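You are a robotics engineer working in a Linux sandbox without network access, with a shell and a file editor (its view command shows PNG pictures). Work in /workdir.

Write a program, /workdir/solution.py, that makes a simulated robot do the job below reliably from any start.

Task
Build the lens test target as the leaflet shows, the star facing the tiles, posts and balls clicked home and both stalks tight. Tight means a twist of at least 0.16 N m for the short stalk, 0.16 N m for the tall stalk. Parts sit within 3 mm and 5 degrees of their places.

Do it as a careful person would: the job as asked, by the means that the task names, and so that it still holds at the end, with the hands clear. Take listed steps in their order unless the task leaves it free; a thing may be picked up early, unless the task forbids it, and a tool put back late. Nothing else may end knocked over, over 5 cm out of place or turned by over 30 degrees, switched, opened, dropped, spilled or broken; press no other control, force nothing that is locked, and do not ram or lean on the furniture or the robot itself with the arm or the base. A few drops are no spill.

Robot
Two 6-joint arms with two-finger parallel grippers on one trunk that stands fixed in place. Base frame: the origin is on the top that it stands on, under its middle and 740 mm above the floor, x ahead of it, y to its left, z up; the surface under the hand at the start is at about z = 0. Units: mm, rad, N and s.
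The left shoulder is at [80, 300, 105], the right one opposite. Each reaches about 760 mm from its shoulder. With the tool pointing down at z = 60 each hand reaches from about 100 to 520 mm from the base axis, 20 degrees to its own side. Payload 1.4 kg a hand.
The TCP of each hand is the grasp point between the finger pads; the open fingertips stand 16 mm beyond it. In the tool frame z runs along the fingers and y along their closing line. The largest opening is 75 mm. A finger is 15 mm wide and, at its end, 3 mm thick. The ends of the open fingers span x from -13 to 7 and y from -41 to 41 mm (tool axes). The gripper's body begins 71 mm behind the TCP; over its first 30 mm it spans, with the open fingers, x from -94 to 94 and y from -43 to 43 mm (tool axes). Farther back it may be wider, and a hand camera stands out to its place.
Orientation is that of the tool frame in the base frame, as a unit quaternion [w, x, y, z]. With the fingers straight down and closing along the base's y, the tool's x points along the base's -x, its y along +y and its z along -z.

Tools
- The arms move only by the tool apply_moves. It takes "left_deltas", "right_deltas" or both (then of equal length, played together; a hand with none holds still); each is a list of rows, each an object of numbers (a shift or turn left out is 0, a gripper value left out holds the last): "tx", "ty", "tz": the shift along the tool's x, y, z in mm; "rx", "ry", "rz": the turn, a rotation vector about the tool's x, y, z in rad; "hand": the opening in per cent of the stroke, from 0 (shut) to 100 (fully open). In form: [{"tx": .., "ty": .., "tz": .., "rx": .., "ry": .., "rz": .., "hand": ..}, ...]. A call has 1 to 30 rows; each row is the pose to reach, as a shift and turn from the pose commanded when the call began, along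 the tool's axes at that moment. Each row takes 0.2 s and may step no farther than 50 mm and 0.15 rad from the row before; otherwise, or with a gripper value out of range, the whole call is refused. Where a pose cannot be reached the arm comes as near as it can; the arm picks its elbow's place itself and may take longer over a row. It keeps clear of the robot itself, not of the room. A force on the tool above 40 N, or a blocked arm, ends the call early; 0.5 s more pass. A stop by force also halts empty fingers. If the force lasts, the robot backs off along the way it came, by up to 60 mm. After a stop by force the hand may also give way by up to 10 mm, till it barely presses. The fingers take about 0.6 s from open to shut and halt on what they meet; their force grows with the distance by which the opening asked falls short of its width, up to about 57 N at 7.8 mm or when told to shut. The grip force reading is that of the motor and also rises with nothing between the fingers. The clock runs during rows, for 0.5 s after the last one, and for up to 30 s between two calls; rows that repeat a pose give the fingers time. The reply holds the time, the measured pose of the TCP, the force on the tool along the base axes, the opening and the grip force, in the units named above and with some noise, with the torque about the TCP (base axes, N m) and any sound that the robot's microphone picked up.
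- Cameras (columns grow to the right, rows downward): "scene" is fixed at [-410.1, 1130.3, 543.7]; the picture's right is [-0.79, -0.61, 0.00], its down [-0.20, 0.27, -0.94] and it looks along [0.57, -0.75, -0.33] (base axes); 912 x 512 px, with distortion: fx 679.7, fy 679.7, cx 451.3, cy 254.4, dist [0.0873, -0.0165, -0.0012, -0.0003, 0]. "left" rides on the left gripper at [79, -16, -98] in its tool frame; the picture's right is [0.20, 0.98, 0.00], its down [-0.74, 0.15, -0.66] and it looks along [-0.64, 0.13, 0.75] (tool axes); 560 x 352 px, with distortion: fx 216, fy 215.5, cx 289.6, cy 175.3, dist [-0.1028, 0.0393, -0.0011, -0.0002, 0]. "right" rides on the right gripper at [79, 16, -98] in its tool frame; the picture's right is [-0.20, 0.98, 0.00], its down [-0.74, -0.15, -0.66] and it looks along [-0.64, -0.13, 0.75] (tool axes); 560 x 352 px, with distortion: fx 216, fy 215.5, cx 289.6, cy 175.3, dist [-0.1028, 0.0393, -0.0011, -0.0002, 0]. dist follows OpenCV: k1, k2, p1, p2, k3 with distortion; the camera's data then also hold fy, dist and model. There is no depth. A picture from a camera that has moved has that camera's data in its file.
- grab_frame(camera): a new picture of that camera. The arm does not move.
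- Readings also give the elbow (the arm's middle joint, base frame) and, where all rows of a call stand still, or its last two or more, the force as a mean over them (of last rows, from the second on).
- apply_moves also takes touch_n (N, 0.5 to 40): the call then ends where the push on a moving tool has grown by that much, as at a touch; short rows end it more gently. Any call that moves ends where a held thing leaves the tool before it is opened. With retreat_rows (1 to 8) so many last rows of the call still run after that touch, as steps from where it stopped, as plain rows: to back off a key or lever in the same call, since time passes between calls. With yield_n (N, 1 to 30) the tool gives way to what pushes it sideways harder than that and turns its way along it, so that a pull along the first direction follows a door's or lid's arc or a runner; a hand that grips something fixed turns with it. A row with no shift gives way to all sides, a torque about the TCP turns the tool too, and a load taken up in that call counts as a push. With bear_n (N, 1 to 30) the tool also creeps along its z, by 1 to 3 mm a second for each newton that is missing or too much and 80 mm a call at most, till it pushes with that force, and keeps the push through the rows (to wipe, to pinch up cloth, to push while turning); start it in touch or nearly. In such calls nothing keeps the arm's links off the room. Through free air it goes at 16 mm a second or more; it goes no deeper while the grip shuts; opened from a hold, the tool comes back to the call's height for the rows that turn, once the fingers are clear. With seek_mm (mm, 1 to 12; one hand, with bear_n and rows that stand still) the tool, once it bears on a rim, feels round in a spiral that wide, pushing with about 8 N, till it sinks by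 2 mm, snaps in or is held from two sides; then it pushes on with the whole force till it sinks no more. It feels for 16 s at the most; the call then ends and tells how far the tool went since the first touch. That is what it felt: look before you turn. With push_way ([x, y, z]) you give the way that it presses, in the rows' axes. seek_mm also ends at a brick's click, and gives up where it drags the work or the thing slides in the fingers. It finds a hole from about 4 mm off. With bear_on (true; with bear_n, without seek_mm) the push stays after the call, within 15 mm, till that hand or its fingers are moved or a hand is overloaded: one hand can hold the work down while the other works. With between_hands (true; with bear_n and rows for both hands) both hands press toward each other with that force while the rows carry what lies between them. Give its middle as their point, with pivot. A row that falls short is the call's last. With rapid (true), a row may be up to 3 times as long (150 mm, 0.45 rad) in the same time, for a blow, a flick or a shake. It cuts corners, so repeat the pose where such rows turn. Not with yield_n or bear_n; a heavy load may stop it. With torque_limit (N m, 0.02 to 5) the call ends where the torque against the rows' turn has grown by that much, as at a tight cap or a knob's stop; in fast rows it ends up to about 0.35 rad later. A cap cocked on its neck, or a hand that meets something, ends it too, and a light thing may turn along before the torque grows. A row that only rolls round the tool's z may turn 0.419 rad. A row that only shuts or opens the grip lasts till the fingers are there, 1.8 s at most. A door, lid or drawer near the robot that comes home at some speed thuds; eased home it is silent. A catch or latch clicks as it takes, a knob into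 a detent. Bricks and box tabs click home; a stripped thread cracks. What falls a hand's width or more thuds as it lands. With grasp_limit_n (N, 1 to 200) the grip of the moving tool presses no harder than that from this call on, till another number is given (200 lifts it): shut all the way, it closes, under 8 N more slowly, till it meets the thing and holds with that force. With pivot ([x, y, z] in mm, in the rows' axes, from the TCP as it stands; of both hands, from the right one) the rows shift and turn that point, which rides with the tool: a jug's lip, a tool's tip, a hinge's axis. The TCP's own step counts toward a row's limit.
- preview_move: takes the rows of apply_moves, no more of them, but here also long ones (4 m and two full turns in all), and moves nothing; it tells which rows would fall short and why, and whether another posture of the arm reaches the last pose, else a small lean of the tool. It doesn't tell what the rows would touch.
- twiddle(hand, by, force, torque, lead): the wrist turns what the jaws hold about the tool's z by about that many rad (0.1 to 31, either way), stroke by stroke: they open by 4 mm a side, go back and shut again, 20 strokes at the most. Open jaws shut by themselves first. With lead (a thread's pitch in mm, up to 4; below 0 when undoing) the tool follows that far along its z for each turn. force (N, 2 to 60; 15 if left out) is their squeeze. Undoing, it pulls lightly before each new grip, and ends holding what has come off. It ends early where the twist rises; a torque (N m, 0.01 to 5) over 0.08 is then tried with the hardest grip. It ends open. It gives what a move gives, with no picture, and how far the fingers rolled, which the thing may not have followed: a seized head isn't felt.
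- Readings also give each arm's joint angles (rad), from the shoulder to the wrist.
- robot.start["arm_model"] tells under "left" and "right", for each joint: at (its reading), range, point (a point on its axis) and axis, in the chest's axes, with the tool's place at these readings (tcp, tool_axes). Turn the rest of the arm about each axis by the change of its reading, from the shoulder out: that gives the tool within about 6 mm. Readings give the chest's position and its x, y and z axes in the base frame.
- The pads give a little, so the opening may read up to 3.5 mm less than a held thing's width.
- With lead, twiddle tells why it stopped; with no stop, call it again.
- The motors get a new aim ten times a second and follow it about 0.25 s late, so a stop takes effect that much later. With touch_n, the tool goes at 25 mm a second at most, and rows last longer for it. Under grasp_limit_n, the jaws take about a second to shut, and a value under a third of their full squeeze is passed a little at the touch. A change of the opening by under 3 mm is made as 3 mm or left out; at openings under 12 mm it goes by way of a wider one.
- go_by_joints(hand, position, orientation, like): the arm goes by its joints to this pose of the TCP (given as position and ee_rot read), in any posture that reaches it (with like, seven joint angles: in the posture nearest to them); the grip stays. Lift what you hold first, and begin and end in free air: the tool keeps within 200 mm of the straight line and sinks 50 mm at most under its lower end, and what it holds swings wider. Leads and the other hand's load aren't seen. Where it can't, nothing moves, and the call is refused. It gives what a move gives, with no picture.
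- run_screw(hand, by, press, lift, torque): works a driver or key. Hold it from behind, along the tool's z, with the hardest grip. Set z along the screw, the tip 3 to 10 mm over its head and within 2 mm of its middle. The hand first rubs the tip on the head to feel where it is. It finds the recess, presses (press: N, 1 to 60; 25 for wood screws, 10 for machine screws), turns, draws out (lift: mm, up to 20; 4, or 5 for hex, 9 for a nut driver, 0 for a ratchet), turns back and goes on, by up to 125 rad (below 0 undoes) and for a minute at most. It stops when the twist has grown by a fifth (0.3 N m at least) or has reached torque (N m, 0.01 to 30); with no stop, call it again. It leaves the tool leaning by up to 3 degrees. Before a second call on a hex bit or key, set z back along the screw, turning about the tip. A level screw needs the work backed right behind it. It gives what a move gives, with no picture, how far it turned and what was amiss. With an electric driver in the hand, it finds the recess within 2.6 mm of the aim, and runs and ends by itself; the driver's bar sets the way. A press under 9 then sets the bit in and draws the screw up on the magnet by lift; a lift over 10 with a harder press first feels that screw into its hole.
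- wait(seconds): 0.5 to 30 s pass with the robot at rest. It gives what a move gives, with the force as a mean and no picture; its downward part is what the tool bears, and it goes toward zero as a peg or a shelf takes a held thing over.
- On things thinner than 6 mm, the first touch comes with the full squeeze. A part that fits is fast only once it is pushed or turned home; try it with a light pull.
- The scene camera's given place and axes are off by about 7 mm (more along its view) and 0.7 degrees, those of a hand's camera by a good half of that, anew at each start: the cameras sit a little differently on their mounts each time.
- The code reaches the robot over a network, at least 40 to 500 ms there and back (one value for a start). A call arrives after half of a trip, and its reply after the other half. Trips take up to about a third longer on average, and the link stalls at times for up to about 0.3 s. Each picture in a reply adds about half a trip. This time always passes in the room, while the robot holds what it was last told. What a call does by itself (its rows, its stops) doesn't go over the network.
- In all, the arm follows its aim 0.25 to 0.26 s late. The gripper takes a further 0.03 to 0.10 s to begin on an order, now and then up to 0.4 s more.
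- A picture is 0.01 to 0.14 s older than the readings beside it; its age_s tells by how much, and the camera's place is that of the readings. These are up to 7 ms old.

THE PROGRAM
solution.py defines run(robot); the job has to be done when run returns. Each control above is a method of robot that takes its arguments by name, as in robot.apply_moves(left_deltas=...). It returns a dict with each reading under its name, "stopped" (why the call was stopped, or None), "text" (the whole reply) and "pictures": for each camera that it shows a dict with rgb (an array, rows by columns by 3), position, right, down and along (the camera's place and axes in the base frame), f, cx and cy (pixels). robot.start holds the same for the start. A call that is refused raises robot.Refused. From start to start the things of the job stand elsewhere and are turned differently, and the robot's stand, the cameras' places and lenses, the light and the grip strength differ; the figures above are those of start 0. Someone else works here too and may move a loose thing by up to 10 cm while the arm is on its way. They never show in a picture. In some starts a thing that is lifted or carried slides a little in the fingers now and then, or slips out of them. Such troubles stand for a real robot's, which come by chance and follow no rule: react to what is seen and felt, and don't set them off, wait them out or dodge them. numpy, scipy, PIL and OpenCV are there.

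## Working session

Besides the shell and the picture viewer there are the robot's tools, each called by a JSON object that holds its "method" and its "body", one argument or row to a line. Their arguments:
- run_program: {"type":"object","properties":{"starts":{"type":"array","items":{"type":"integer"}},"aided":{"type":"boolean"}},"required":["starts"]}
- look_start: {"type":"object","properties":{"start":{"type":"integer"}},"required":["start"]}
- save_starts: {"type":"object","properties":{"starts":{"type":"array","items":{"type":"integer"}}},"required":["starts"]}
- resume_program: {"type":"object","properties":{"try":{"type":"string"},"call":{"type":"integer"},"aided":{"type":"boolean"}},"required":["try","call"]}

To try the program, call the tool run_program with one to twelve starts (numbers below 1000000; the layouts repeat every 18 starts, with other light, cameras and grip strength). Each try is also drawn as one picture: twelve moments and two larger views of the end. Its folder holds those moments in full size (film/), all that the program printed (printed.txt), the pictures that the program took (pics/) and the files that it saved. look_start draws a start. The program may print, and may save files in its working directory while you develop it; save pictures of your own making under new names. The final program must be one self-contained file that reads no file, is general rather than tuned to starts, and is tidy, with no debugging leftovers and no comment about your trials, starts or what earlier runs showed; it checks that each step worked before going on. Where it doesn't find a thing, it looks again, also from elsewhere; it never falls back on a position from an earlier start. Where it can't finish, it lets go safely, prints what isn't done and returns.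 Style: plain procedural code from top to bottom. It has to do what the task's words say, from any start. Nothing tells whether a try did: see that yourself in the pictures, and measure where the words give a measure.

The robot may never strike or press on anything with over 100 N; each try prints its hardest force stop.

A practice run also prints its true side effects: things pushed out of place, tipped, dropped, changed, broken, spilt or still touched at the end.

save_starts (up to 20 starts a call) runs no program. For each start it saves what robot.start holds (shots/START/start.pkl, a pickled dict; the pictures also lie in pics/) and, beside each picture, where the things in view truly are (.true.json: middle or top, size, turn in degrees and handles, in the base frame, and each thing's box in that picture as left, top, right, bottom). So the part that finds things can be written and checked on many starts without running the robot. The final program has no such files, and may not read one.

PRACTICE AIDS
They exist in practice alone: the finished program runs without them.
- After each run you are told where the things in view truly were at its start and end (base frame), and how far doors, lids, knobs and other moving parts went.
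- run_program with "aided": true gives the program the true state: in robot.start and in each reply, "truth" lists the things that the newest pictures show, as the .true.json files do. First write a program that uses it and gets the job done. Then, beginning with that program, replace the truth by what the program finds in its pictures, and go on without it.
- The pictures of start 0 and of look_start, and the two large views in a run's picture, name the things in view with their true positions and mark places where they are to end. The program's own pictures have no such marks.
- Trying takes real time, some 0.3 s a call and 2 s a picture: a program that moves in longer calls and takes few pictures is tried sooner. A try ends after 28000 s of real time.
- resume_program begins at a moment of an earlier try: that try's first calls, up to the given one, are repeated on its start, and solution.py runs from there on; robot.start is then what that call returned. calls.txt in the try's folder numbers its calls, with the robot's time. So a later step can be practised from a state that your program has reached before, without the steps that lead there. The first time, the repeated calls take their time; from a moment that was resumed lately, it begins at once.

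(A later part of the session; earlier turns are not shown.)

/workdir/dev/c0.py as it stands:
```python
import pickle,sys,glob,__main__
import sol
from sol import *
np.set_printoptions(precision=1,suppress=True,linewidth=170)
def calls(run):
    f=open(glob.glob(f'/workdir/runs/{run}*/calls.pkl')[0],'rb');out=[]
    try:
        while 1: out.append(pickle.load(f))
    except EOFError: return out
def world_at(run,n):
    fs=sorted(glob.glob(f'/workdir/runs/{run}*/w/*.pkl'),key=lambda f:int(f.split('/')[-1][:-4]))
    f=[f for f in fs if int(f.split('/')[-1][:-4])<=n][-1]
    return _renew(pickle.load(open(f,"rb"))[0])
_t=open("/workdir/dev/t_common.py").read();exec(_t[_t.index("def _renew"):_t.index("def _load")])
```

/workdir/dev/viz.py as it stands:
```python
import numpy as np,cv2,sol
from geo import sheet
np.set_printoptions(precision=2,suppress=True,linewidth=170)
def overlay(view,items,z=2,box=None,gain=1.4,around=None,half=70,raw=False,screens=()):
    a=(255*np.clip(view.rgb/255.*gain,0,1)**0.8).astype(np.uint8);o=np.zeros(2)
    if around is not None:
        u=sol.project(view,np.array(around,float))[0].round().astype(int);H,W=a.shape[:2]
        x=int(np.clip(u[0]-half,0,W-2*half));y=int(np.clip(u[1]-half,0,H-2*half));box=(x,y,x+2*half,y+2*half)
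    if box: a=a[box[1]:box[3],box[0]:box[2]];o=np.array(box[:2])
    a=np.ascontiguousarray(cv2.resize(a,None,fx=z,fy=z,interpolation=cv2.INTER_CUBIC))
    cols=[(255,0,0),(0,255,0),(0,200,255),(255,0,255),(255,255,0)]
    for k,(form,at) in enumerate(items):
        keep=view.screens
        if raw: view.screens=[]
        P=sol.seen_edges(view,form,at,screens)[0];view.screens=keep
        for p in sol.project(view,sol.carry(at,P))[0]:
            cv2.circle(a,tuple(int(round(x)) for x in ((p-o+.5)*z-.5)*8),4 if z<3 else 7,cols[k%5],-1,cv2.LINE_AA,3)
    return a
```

```bash
cd /workdir/src; cat 80_plan* 32_parts*; cat ../dev/vv.py ../dev/fv.py ../dev/f4.py
```

```text
# ---------------------------------------------------------------- choosing grips

# For each kind of part: how far above its seat it first meets the base or what stands on it.
ENTRY = {"tile": POCKET, "post": SOCKET_HEIGHT, "chart": POST_HEIGHT - GROOVE_FOOT, "rail": 13, "ramp": POCKET,
         "stalk": STUD_HEIGHT, "ball": 9}
HOVER, LIFT, STANDOFF = 12.0, 25.0, 40.0
LOOSE_GAP, WIDE_GAP, NARROW_GAP, RELEASE_GAP = 22.0, 16.0, 8.0, 7.0
CHART_DROPS = (0, 15, 30, 45)
# The cost of putting a part down just anywhere, to plan afresh from there.
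DETOUR = 25.0


def pinches(azimuths, width, points, pitches, cost=0.0):
    """Grips that close across z on each point (x, y, z, how far along the fingers it lies, cost).
    At azimuth 0 they close along y; the fingers are pitched from straight down by each angle."""
    grips = []
    for azimuth, point, pitch, flip in itertools.product(azimuths, points, pitches, (0, np.pi)):
        rot = turn(azimuth * DEG * EZ) @ turn(pitch * DEG * EY) @ DOWN @ turn(flip * EZ)
        grips.append((pose(point[:3], rot) @ pose([1, 0, -point[3]]), width, cost + point[4] + (pitch / 70) ** 2))
    return grips


def wedge_pinches():
    """Grips for a ramp that lies on its side, across its foot and its slope so far from where these would meet.
    The fingers' straight or slanted edges bear on them at full length."""
    half = SLOPE_ANGLE / 2
    middle = pose((-SLOPE[2, 3] / np.tan(SLOPE_ANGLE), 0, 0), turn(-half * EY))
    edges = pose((-6, 0, -3)), pose((-14.7, 0, -3)) @ spin(EZ, np.pi) @ spin(EY, -41.5 * DEG)
    return [(middle @ spin(EX, side * np.pi / 2) @ pose(far * EX) @ edge, 2 * far * np.tan(half), 2)
            for side in (1, -1) for far in (65, 80, 95) for edge in edges]


def grip_list(part):
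    steep = range(-90, 91, 15)
    if part.kind == "tile":
        return pinches((0, 90), 27.9, [(0, 0, 14.5, 11, 0), (0, 0, 12.5, 11, 0.3), (0, 0, 16, 10.5, 0.3)], range(-40, 41, 10))
    if part.kind == "post":
        points = [(0, 0, z, 3, cost) for z, cost in ((108, 0.3), (90, 0), (70, 0), (50, 0))]
        return pinches((0,), 19.8, points, steep, 0.2) + pinches((90,), 16, points, steep)
    if part.kind == "chart":
        points = [(0, y, z, 5, (y / 70) ** 2 + (90 - z) / 80) for y in range(-66, 67, 22) for z in (90, 70, 50, 25)]
        return pinches((90,), 4, points, range(-110, 111, 10))
    if part.kind == "rail":
        points = [(0, y, z, 11, (y / 50) ** 2 + (z - 7) / 4) for y in range(-66, 67, 22) for z in (7, 9.5)]
        return pinches((90,), 20, points, range(-70, 71, 10))
    if part.kind == "ramp":
        points = [(10, 0, 28, 5, 0), (25, 0, 38, 5, 0.2), (-5, 0, 22, 7, 0.3), (36, 0, 46, 7, 0.8), (-25, 0, 15, 9, 0.8)]
        return pinches((0,), 35.8, points, range(-180, 180, 15)) + wedge_pinches()
    if part.kind == "stalk":
        top, across = part.form.high[2] - 9, [side * angle for side in (1, -1) for angle in range(30, 141, 10)]
        return (pinches((0, 90), 12.9, [(0, 0, z, 5, abs(top - 13 - z) / 30) for z in np.arange(top - 13, 31, -15)], (0,))
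                + pinches((0,), 12.9, [(0, 0, z, along, (along - 8) / 8) for z in (29, top - 9) for along in (8, 11.5)], across)
                + pinches((0,), FOOT_WIDTH, [(0, 0, 7, 7, 0)], across))
    return pinches((0,), 37.9, [(0, 0, BALL_MIDDLE, 4, 0), (0, 0, BALL_MIDDLE, 9, 0.3)], range(-90, 91, 10))


def grips_of(part):
    """The part's grips as arrays: tool pose in the part's frame, width and cost."""
    if not hasattr(part, "grips"):
        at, width, cost = (np.array(column) for column in zip(*grip_list(part)))
        keep = room(carry(at, BODY_SPHERES[:, :3]), BODY_SPHERES[:, 3], [(part.form, np.eye(4))]) > 8
        part.grips = Record(at=at[keep], width=width[keep], cost=cost[keep], ease=0.0)
    return part.grips


def backed(tool, distance):
    return tool @ pose(-distance * EZ)


def turned_alike(part, at):
    """The poses in which the part fills the same place."""
    return at @ spin(EZ, np.arange(part.turns) * 2 * np.pi / part.turns)


def strain(world, arm, part, stations, openings, ease=0.0):
    """The cost of visiting each row of tool poses at its opening; inf where that is impossible.
    With ease, so many mm less room are asked for."""
    joints, margin = joints_for(arm, stations)
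    margin = margin.min(1)
    cost = np.where(margin > 0.04 - 0.015 * ease, 3 * np.clip(1 - margin / 0.25, 0, 1) ** 2, np.inf)
    others = obstacles_for(world, arm, part)[len(world.floors):]
    berth, wide = arm_shapes(world.arms[OTHER[arm.name]], BERTH), hand_spheres(arm.name, STROKE)
    zones = [(KEEP_OFF, pose(arm_foot(hand))) for hand in SIDE]

    def batches():
        for opening in np.unique(openings):
            rows = np.flatnonzero(np.isfinite(cost) & (openings == opening))
            for first in range(0, len(rows), 100):
                yield rows[first:first + 100], hand_spheres(arm.name, opening)

    for rows, spheres in batches():
        low = room(carry(stations[rows, 0], spheres[:, :3]), spheres[:, 3] + 7 * (spheres[:, 3] > 10), world.floors, 4)
        cost[rows] += np.where(low > 0.3 - ease, 0.8 * (1 - low / 4) ** 2, np.inf)
    for rows, spheres in batches():
        side = arm_room(arm, joints[rows], spheres, others, 12).min(1)
        cost[rows] += np.where(side > 1 - ease / 2, 4 * (1 - side / 12) ** 3, np.inf)
        cost[rows] -= room(carry(stations[rows], spheres[:, :3]), spheres[:, 3], berth, 0).min(1).clip(-12) / 2
        cost[rows] += (12 - room(carry(stations[rows], wide[:, :3]), wide[:, 3], zones, 12).min(1)) ** 2 / 24
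    return cost


def cheapest(costs, poses):
    """For each grip, the least of its costs over several poses, and that pose."""
    best = costs.argmin(0)
    return costs[best, np.arange(costs.shape[1])], poses[best]


def pick_poses(world, part, at, loosely):
    """The poses that grips may assume for a part that lies so, and their costs. Closing fingers true up a slight twist."""
    if part.form.round_z and tilt(at) < 0.3:
        return turned_alike(part, at)[::2], 0
    if part.form.round_z:
        at = at @ spin(EZ, np.arctan2(-at[2, 1], -at[2, 0]))
    if part.kind == "chart":
        return at @ spin(EY, np.array([0, -2, -4]) * DEG), np.array([0, 0.5, 1.5])
    if not loosely:
        return at[None], 0
    most, middle = (0.9, BALL_MIDDLE * EZ) if part.kind == "ball" else (0.6, part.form.centre)
    shares = np.linspace(0.15, 1, 80)
    return at @ pose(middle, turn(most * shares[:, None] * unit(world.dice.normal(size=(80, 3))))) @ pose(-middle), 7 * shares ** 2


def pick_costs(world, arm, part, at, spare, loosely=False):
    """For each grip: the cost of taking the part with the fingers so much wider than it, and the pose that this assumes."""
    grips, (poses, extra) = grips_of(part), pick_poses(world, part, at, loosely)
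    tools = (poses[:, None] @ grips.at).reshape(-1, 4, 4)
    stations = np.stack([tools, backed(tools, 15), backed(tools, STANDOFF), shifted(tools, LIFT * EZ)], 1)
    costs = strain(world, arm, part, stations, np.tile(grips.width + spare, len(poses)))
    costs += 6 * tools[:, 2, 1] ** 2 + 0.5 * (1 + tools[:, 2, 2]) + (spare < WIDE_GAP)
    for hand, tool in part.shunned:
        costs += 4 * (hand == arm.name) * np.exp(-((gap(tools, tool) / [40, 40, 40, 0.4, 0.4, 0.4]) ** 2).sum(1))
    return cheapest(costs.reshape(len(poses), -1) + np.reshape(extra, (-1, 1)), poses)


def put_costs(world, arm, part, grips, poses, hover):
    """For each of the poses and each grip: the cost of lowering the part there from so high, and leaving it."""
    tools = (poses[:, None] @ grips.at).reshape(-1, 4, 4)
    hover = np.repeat(hover * np.ones(len(poses)), len(grips.at))[:, None] * EZ
    stations = np.stack([tools, shifted(tools, hover / 2), shifted(tools, hover), backed(tools, 30)], 1)
    return strain(world, arm, part, stations, np.tile(grips.width + RELEASE_GAP, len(poses)), grips.ease).reshape(len(poses), -1)


def seat_costs(world, arm, part, grips):
    """For each grip: the cost of seating the part, and the pose in which it is let go.
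    A stalk also needs room to turn, and a ball's neck should be in the camera's clear sight."""
    seats, drops = turned_alike(part, world.base @ part.seat), np.array(CHART_DROPS if part.kind == "chart" else [0])
    seats = shifted(seats, drops[:, None] * EZ)
    usable = (grips.at[:, 2, 2] < -0.99) | (part.kind != "stalk")
    costs = np.full((len(seats), len(usable)), np.inf)
    if usable.any():
        chosen = Record(at=grips.at[usable], width=grips.width[usable], ease=grips.ease)
        costs[:, usable] = put_costs(world, arm, part, chosen, seats, ENTRY[part.kind] + HOVER - drops)
    if part.kind == "stalk":
        costs = costs + sum(np.roll(costs, turns, 0).clip(0, 2) for turns in (1, 2, 3))
    if part.kind == "ball":
        cameras = carry(seats[:, None] @ grips.at, arm.mount[:3, 3])[..., None, :]
        sights = cameras + np.linspace(0, 0.7, 6)[:, None] * (seats[0, :3, 3] + HOVER * EZ - cameras)
        costs = costs + 3 - room(sights, np.linspace(35, 8, 6), loose_things(world, part), 9).clip(0) / 3
        costs = costs + np.interp(unit(carry(grips.at, arm.mount[:3, 3]) - BALL_MIDDLE * EZ)[:, 2], (0.6, 0.87), (0, 5))
    return cheapest(costs + drops[:, None] / 12 + grips.cost, seats)


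def free_spots(world, part, rest):
    """Poses on the open mat or table in which the part could be put down, in random order."""
    others, lying = world.fixtures + known_things(world, part), resting(part.form, rest)
    for _ in range(1500):
        place = np.r_[world.dice.uniform((150, -450), (480, 450)), 0]
        at = pose(place + floor_at(world, place) * EZ, turn(world.dice.uniform(0, 2 * np.pi) * EZ)) @ lying
        spheres = part_spheres(part.form, at)
        round_it = (spheres[:, None, :3] + ring(8, 0, count=4)).reshape(-1, 3)
        if np.ptp(floor_at(world, round_it)) == 0 and room(spheres[None, :, :3], spheres[:, 3], others)[0] > 20:
            yield at


def standoff(part, grip):
    """How far a hand has to draw back from a grip to be clear of the part."""
    backs = np.arange(STANDOFF, 131, 10)
    fingertips = carry(backed(grip, backs[:, None]), FINGER_SPHERES[:, :3])
    return backs[np.argmax(room(fingertips, FINGER_SPHERES[:, 3], [(part.form, np.eye(4))], 12))]


def hands_apart(arms, grips, widths):
    """The gap between two hands at two grips of a part, also while they come and go."""
    hands = [hand_spheres(arm.name, width + WIDE_GAP) for arm, width in zip(arms, widths)]
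    near, far = ([carry(backed(grip, back), hand[:, :3]) for hand, grip in zip(hands, grips)] for back in (0, 25))
    return min((cdist(one, two) - hands[0][:, 3:] - hands[1][:, 3]).min() for one, two in (near, (near[0], far[1]), (far[0], near[1])))


def meeting(world, part, arms, grips):
    """A pose in the air in which one hand can pass the part on to the other, and its cost."""
    places = world.dice.uniform((200, -150, 170), (400, 150, 330), (4000, 3))
    poses = pose(places, Rotation.random(len(places), random_state=world.dice).as_matrix()) @ pose(-part.form.centre)
    solved = [joints_for(arm, np.stack([poses @ grip, backed(poses @ grip, standoff(part, grip))], 1)) for arm, grip in zip(arms, grips)]
    margin = np.min([margins.min(1) for _, margins in solved], 0)
    for index in np.argsort(-margin)[:min(12, (margin > 0.1).sum())]:
        rows = [joints[index] for joints, _ in solved]
        gaps = [arm_room(arm, joints, hand_spheres(arm.name, 40, (part.form, inverse(grip))), obstacles_for(world, arm, part)[:-2])
                for arm, joints, grip in zip(arms, rows, grips)]
        if np.min(gaps) >= 25 and cdist(*[link_centres(arm.name, joints[0]) for arm, joints in zip(arms, rows)]).min() > 150:
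            return 3 * np.clip(1 - margin[index] / 0.25, 0, 1) ** 2, poses[index]
    return np.inf, None


def best_meeting(world, part, giver, firsts, totals, bound):
    """The cheapest hand-over that costs less than a bound, if any. totals: the costs of each first grip with each of the part's."""
    arms, best = (giver, world.arms[OTHER[giver.name]]), Record(cost=bound, at=None)
    tries = 16
    for first, second in zip(*np.unravel_index(np.argsort(totals, None)[:2500], totals.shape)):
        if not totals[first, second] < best.cost or not tries:
            break
        grips = (firsts.at[first], part.grips.at[second])
        clear = hands_apart(arms, grips, (firsts.width[first], part.grips.width[second]))
        if clear > 8:
            cost, at = meeting(world, part, arms, grips)
            cost, tries = cost + totals[first, second] + max(0, 20 - clear) / 6, tries - 1
            if cost < best.cost:
                best = Record(cost=cost, at=at, first=first, second=second)
    return best if best.at is not None else None


def best_way(world, part, loosely):
    """The cheapest way to take a part: straight to its seat, by the other hand, or by a spot on the table.
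    Any part but a ball sits askew in a loose grip, and then goes by the table."""
    arms, grips, spares = list(world.arms.values()), grips_of(part), (LOOSE_GAP,) if loosely else (WIDE_GAP, NARROW_GAP)
    picks = [[pick_costs(world, arm, part, part.at, spare, loosely) for spare in spares] for arm in arms]
    costs = np.array([[cost for cost, _ in row] for row in picks])
    takes, seats = costs.min(1), np.array([seat_costs(world, arm, part, grips)[0] for arm in arms])
    askew = loosely and part.kind != "ball"

    def way(cost, which, grip, spot=None, passing=None):
        spare = costs[which, :, grip].argmin()
        twist = inverse(part.at) @ picks[which][spare][1][grip]
        return Record(cost=cost, arm=arms[which], grip=twist @ grips.at[grip], width=grips.width[grip],
                      opening=grips.width[grip] + spares[spare], standoff=STANDOFF, spot=spot, passing=passing, askew=askew,
                      grasp=inverse(twist @ grips.at[grip] if part.kind == "ball" else grips.at[grip]))

    def lowest(totals):
        return (totals.min(), *np.unravel_index(totals.argmin(), totals.shape))

    best = way(*lowest(takes + (DETOUR if askew else seats.clip(None, DETOUR))))
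    for which in () if loosely or part.kind in ("tile", "ball") else range(2):
        totals = (takes[which] + grips.cost / 2)[:, None] + seats[1 - which] + 3.5
        passing = best_meeting(world, part, arms[which], grips, totals, best.cost)
        best = way(passing.cost, which, passing.first, passing=passing) if passing else best
    for at in itertools.islice(free_spots(world, part, part.rests[0]), 0 if part.kind == "chart" else 30):
        if best.cost < takes.min() + 6:
            break
        rests = np.array([pick_costs(world, arm, part, at, WIDE_GAP)[0] for arm in arms])
        cost, which, grip = lowest(takes + rests + grips.cost + 4 + (rests + seats).min())
        if cost < best.cost:
            best = way(cost, which, grip, spot=at)
    return best


def at_rest(world):
    """The world as it is when both arms are parked."""
    arms = {hand: Record(**dict(vars(arm), joints=mirrored(hand, PARKED))) for hand, arm in world.arms.items()}
    return Record(**dict(vars(world), arms=arms))


def plan_for(world, part):
    plan = best_way(at_rest(world), part, False)
    for enough in () if part.kind in ("chart", "rail") else (14, 18, 22, 26):
        if plan.cost > enough:
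            plan = min(plan, best_way(at_rest(world), part, True), key=lambda way: way.cost)
    if not np.isfinite(plan.cost):
        part.lost, part.last = True, part.at[:3, 3]
        raise Failed(f"no grip reaches the {part.name}")
    plan.arm = world.arms[plan.arm.name]
    return plan


# ---------------------------------------------------------------- the parts and their seats on the base

BASE_TOP, MAT_TOP, POCKET = 28.0, 8.0, 7.0
TILE_ROWS = (("black", "grey", "white"), ("yellow", "purple", "teal"), ("blue", "green", "red"))
TILE_PLACES = {colour: (18 - 46 * row, 46 * column - 46) for row, colours in enumerate(TILE_ROWS)
               for column, colour in enumerate(colours)}
SOCKETS = {"right": (80, -85), "left": (80, 85)}
STUDS = {"short": (-68, 112.6), "tall": (5, 112.6)}
STALK_HEIGHTS = {"short": 45.0, "tall": 80.0}
RAMP_PLACE = (-35, -114)
FOOT_WIDTH, THREAD_LEAD_IN, TIGHT = 25.6, 6.5, 0.16
SOCKET_HEIGHT, STUD_HEIGHT, POST_HEIGHT, GROOVE_FOOT, BALL_MIDDLE = 12.0, 10.0, 118.0, 14.0, 26.4

# Mean and spread of brightness, redness, blueness and roughness (see tints).
COLOURS = {
    "mat": ((0, 0, 0, 0), (0.35, 0.025, 0.03, 0.03)),
    "table": ((-0.1, 0.14, -0.19, 0), (0.35, 0.035, 0.045, 0.03)),
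    "white": ((0.18, -0.04, 0.11, 0.02), (0.2, 0.04, 0.05, 0.06)),
    "grey": ((-0.45, -0.04, 0.13, 0.02), (0.25, 0.04, 0.06, 0.05)),
    "black": ((-1.4, -0.02, 0.09, 0.08), (0.45, 0.08, 0.13, 0.12)),
    "yellow": ((-0.15, 0.13, -1.4, 0.02), (0.4, 0.08, 0.35, 0.08)),
    "purple": ((-0.9, 0.62, 0.82, 0.04), (0.4, 0.2, 0.25, 0.1)),
    "teal": ((-0.25, -1.15, 0.19, 0.03), (0.4, 0.35, 0.15, 0.1)),
    "blue": ((-0.85, -0.33, 0.85, 0.04), (0.4, 0.18, 0.25, 0.1)),
    "green": ((-0.35, -0.78, -0.53, 0.03), (0.4, 0.25, 0.2, 0.1)),
    "red": ((-1.1, 1.08, 0.05, 0.04), (0.4, 0.25, 0.18, 0.1)),
    "orange": ((-0.45, 0.59, -0.55, 0.03), (0.35, 0.1, 0.2, 0.08)),
    "walnut": ((-0.85, 0.28, -0.35, 0.03), (0.35, 0.08, 0.12, 0.06)),
    "brass": ((-0.5, 0.23, -0.95, 0.08), (0.45, 0.08, 0.3, 0.08)),
    "steel": ((-0.5, 0, 0.02, 0.06), (0.3, 0.04, 0.05, 0.06)),
    "mirror": ((-0.38, 0.01, 0.03, 0.11), (0.35, 0.06, 0.1, 0.04)),
    "scale": ((0.12, -0.03, 0.09, 0.07), (0.35, 0.05, 0.07, 0.08)),
    "print": ((-0.35, -0.02, 0.08, 0.09), (0.3, 0.03, 0.04, 0.07)),
}

BASE = shape([block((-100, 100), (-150, 150), (-16.3, 0), 0.4, spacing=6, shade=1)]
             + [block((x - 12.3, x + 12.3), (y - 14.4, y + 14.4), (0, SOCKET_HEIGHT), 0.5, spacing=4) for x, y in SOCKETS.values()]
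             + [drum([(0, 2.9), (STUD_HEIGHT, 2.9)], place) for place in STUDS.values()],
             [rim(oblong(x, y, 0, 29.4, 29.4), POCKET) for x, y in TILE_PLACES.values()]
             + [rim(oblong(*RAMP_PLACE, 0, 101.3, 37.3), POCKET)]
             + [rim(oblong(x, y, SOCKET_HEIGHT, 16.9, 21), SOCKET_HEIGHT) for x, y in SOCKETS.values()])
MAT = shape([block((-185, 135), (-420, 420), (-BASE_TOP, MAT_TOP - BASE_TOP), spacing=8)])
LEAFLET = shape([solid([(x + 0.28 * z, y, z - BASE_TOP) for x in (143, 260) for y in (-205, 205) for z in (0, 285)], spacing=500)])
# The parts lie within so many mm of the mat's middle. Other things may lie beyond that.
WORKPLACE = 570
OUTSKIRTS = shape([block((-200, 400), y, (-BASE_TOP, 60), spacing=5000) for y in ((-1200, -WORKPLACE), (WORKPLACE, 1200))])
TABLE = shape([block((-2000, 2000), (-2000, 2000), (-500, 0), spacing=5000)])
HOLDER_PLACES = {"right post": (40, -265), "left post": (40, -200), "star chart": (102, -270)}
HOLDERS = shape([block((x - a, x + a), (y - b, y + b), (MAT.high[2], MAT.high[2] + height), 0.4)
                 for (x, y), (a, b, height) in zip(HOLDER_PLACES.values(), [(14, 15.5, 11.5)] * 2 + [(7.5, 87.5, 14)])])

TILES = {colour: shape([block((-13.95, 13.95), (-13.95, 13.95), (0, 17.9), 0.8, colour=colour)]) for colour in TILE_PLACES}
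POST = shape([block(x, (-9.9, 9.9), (0, POST_HEIGHT), 0.4, spacing=4, colour="steel") for x in ((2.65, 8), (-8, -2.65))]
             + [block((-3, 3), (-4.8, 4.8), (0, POST_HEIGHT - 0.1), spacing=8, colour="steel"),
                drum([(POST_HEIGHT - 1, 3), (129.3, 3), (130.8, 1.8)])])
# The chart's face as it is seen, from its middle, and the black patches on it: the star's spokes and the broader bars.
FACE = pose((-2, 0, 51), np.array([-EY, EZ, -EX]).T)
INK = ([carry(spin(EZ, -spoke * 15 * DEG), np.array([(9.5, 0, 0), (9.42, -1.24, 0), (43.5, -5.73, 0), (43.9, 0, 0)]))
        for spoke in range(24)]
       + [oblong(x, y, 0, 20.7, width) for x in (-56.25, 56.25)
          for y, width in ((39, 4.9), (27.7, 4.9), (16.8, 3.9), (7.8, 3.9), (-0.7, 2.9), (-7.5, 2.9))])
CHART = shape([block((-2, 2), (-79, 79), (0, 102), 0.4, spacing=3, colour="print")], [mark(carry(FACE, patch), -1, 6) for patch in INK])
RAIL = shape([block((-10, 10), (-100, 100), (0, 12), 0.5, spacing=3, colour="orange")],
             [rim(ring(3.7, 12, (0, y), 16), 12) for y in (-85, 85)])
SLOPE_ANGLE = np.arctan(0.503)
SLOPE = pose((0, 0, 43.2), turn(-SLOPE_ANGLE * EY))
RAMP = shape([prism([(-49.9, 0), (49.9, 0), (49.9, 68.2), (-49.9, 18)], 18.05, spacing=3),
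              prism([(-49, 0), (49, 0), (49, 45), (-49, 2)], 17.8, spacing=None, colour="walnut"),
              prism([(-49, 18), (-47, 15), (49, 63), (49, 67)], 15, spacing=None, colour="scale")],
             [mark(carry(SLOPE, oblong(0.5, 0, 0.4, 109.3, 32.6)), 1)]
             + [mark(carry(SLOPE, oblong(0.5 + 25.05 * line, -7, 0.4, 1.25, 14)), -1) for line in range(-2, 3)])
STALKS = {kind: shape([drum([(0, 12.8), (14, 12.8)], bevel=0.5, colour=colour), drum([(13, 6.45), (top, 6.45)], colour=colour),
                       drum([(top - 1, 3), (top + 7.7, 3), (top + 8.9, 2)])], round_z=True)
          for (kind, top), colour in zip(STALK_HEIGHTS.items(), ("brass", "black"))}
BALLS = {colour: shape([globe(BALL_MIDDLE * EZ, 18.95, colour), drum([(0, 9), (14, 9)], colour="black")], round_z=True)
         for colour in ("mirror", "grey")}


def new_part(kind, name, form, seat, rests, turns):
    """seat: its pose on the base. rests: the tilts (rotation vectors in degrees) in which it can lie.
    turns: in how many ways about z it fits its seat."""
    return Record(kind=kind, name=name, form=form, seat=pose(seat), rests=pose(rot=turn(np.array(rests) * DEG)), turns=turns,
                  at=None, score=0.0, last=None, hint=None, lost=False, shunned=[], placed=False, fast=False)


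def new_parts():
    """The parts in the order of the leaflet."""
    upright, over_x, over_y = (0, 0, 0), (90, 0, 0), (0, 90, 0)
    parts = [new_part("tile", colour + " tile", TILES[colour], (x, y, -POCKET), [upright, over_x], 4)
             for colour, (x, y) in TILE_PLACES.items()]
    parts += [new_part("post", side + " post", POST, (x, y, 0), [upright, over_x, over_y], 2) for side, (x, y) in SOCKETS.items()]
    x = SOCKETS["left"][0]
    parts += [new_part("chart", "star chart", CHART, (x, 0, GROOVE_FOOT), [upright], 1),
              new_part("rail", "rail", RAIL, (x, 0, POST_HEIGHT), [upright, over_y], 2),
              new_part("ramp", "ramp", RAMP, (*RAMP_PLACE, -POCKET),
                       [upright, over_x, (-90, 0, 0), over_y, (0, SLOPE_ANGLE / DEG - 180, 0)], 1)]
    parts += [new_part("stalk", kind + " stalk", STALKS[kind], (x, y, 0), [upright, (0, lying, 0)], 24)
              for (kind, (x, y)), lying in zip(STUDS.items(), (101.5, 95.5))]
    parts += [new_part("ball", colour + " ball", BALLS[colour], (*STUDS[kind], STALK_HEIGHTS[kind]), [(0, 77, 0), upright], 24)
              for colour, kind in zip(BALLS, STUDS)]
    return parts
from c0 import *
from c0 import _renew
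from viz import overlay, sheet
from PIL import Image
import json,os,copy
def rundir(run): return glob.glob(f'/workdir/runs/{run}*')[0]
_C={}
def views_of(run,n0,n1,w=None):
    """rebuilds the views of calls n0..n1"""
    C=_C.get(run) or _C.setdefault(run,calls(run))
    w=w or world_at(run,max(n0,int(min(glob.glob(rundir(run)+'/w/*.pkl'),key=lambda f:int(f.split('/')[-1][:-4])).split('/')[-1][:-4])))
    keep={h:(a.joints,a.width,a.play) for h,a in w.arms.items()}
    out=[];files=sorted((f[:-4] for f in glob.glob(rundir(run)+'/pics/*.png') if '/000_' not in f),key=lambda f:int(f.split('/')[-1].split('_')[0]));k_=-1
    for n,k,kw,r in C:
        if n>n1: break
        if 'left_width' in r: note(w,r)
        k_+=k=='grab_frame'
        if k=='grab_frame' and n>=n0:
            h=kw['camera'];f=files[k_];assert f.endswith(h)
            if not os.path.exists(f+'.png'): continue
            p=json.load(open(f+'.json'));p['rgb']=np.array(Image.open(f+'.png').convert('RGB'))
            w.robot=Record(grab_frame=lambda camera:{'pictures':{camera:p}})
            v=snap(w,w.arms[h]);v.n=n;out.append(v)
    w.robot=None
    return w,out
def crops(views,point,items=(),half=30,z=3,cols=7):
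    ims=[]
    for v in views:
        u,ok=project(v,np.array(point,float)[None])
        if ok[0]:
            im=overlay(v,items,z=z,around=point,half=half)
            cv2.putText(im,'%d%s'%(v.n,'' if unscreened(v,np.array([point],float),v.screens)[0] else ' hid'),(4,16),0,.5,(255,255,0),1);ims.append(im)
    sheet(ims,cols);return len(ims)
from vv import *
class Stub:
    class Refused(Exception): pass
def final_views(run,start_run):
    """views of a run of the final build, rebuilt from its pictures' camera data"""
    d=rundir(run);files=sorted((f[:-4] for f in glob.glob(d+'/pics/*.png') if '/000_' not in f),key=lambda f:int(f.split('/')[-1].split('_')[0]))
    r=Stub();r.start=calls(start_run)[0][3];w=new_world(r);out=[]
    for i,f in enumerate(files):
        h=f.split('_')[-1];p=json.load(open(f+'.json'));p['rgb']=np.array(Image.open(f+'.png').convert('RGB'))
        arm=w.arms[h];o=w.arms[OTHER[h]];o.joints=mirrored(o.name,PARKED);o.width=13
        j=arm_solve(h,make_view(p).at@inverse(camera_mount(h)))[0];take_up_play(arm,j[0]);arm.joints=j
        arm.width=34.8 if i<20 and i%10%3==0 else 12.8
        w.robot=Record(grab_frame=lambda camera:{'pictures':{camera:p}});v=snap(w,arm);v.n=int(f.split('/')[-1].split('_')[0]);out.append(v)
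    w.robot=None;w.mishaps=None
    return w,out
def tr(*a,**k): print(*[('%.2f'%x if isinstance(x,float) else x) for x in a])
if __name__=='__main__':
    sol.trace=tr
    w,V=final_views('044_start101','045_start101')
    take_stock(w,V[:20]);pickle.dump((w,V),open('/tmp/f101.pkl','wb'))
    take_stock_again(w,V[:32])
from fv import *
w0,V0=views_of('045_start101',1,52)
w,V=final_views('044_start101','045_start101');r=np.random.default_rng(13)
for a,b in zip(V0[:20],V): b.width,b.play=a.width+r.normal()*.1,a.play
for b in V: b.joints=b.joints+r.normal(size=6)*0.0005
w.parts=[p for p in w.parts if p.kind in('post','chart','ramp') or p.name in('black tile','tall stalk')]
take_stock(w,V[:20]);pickle.dump((w,V),open('/tmp/f101.pkl','wb'))
for p in w.parts:
    if p.kind in('tile','stalk','ball'): p.at=None
part=w.parts[0];views=V[:20]
low=np.max([TABLE_LOW, w.mat[:2, 3] - WORKPLACE], 0);high=np.min([TABLE_HIGH, w.mat[:2, 3] + WORKPLACE], 0)
chart=tint_map(w,views,low,high,known_things(w))
for c in (3,6):
  for at in candidates(chart,part,c):
    r=appraise(w,part,[at],views,slack=2.5)
    print(at[:3,3].round(),round(tilt(at)/DEG),round(r.score,2),r.score and (round(r.support,2),round(r.colour,2),r.at[:3,3].round()))
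  print()
r=appraise(w,part,candidates(chart,part),views,slack=2.5);print(r.score,r.at[:3,3])
print(crops(views,[464,539,17],[(part.form,pose([464,539,6]))]))
```

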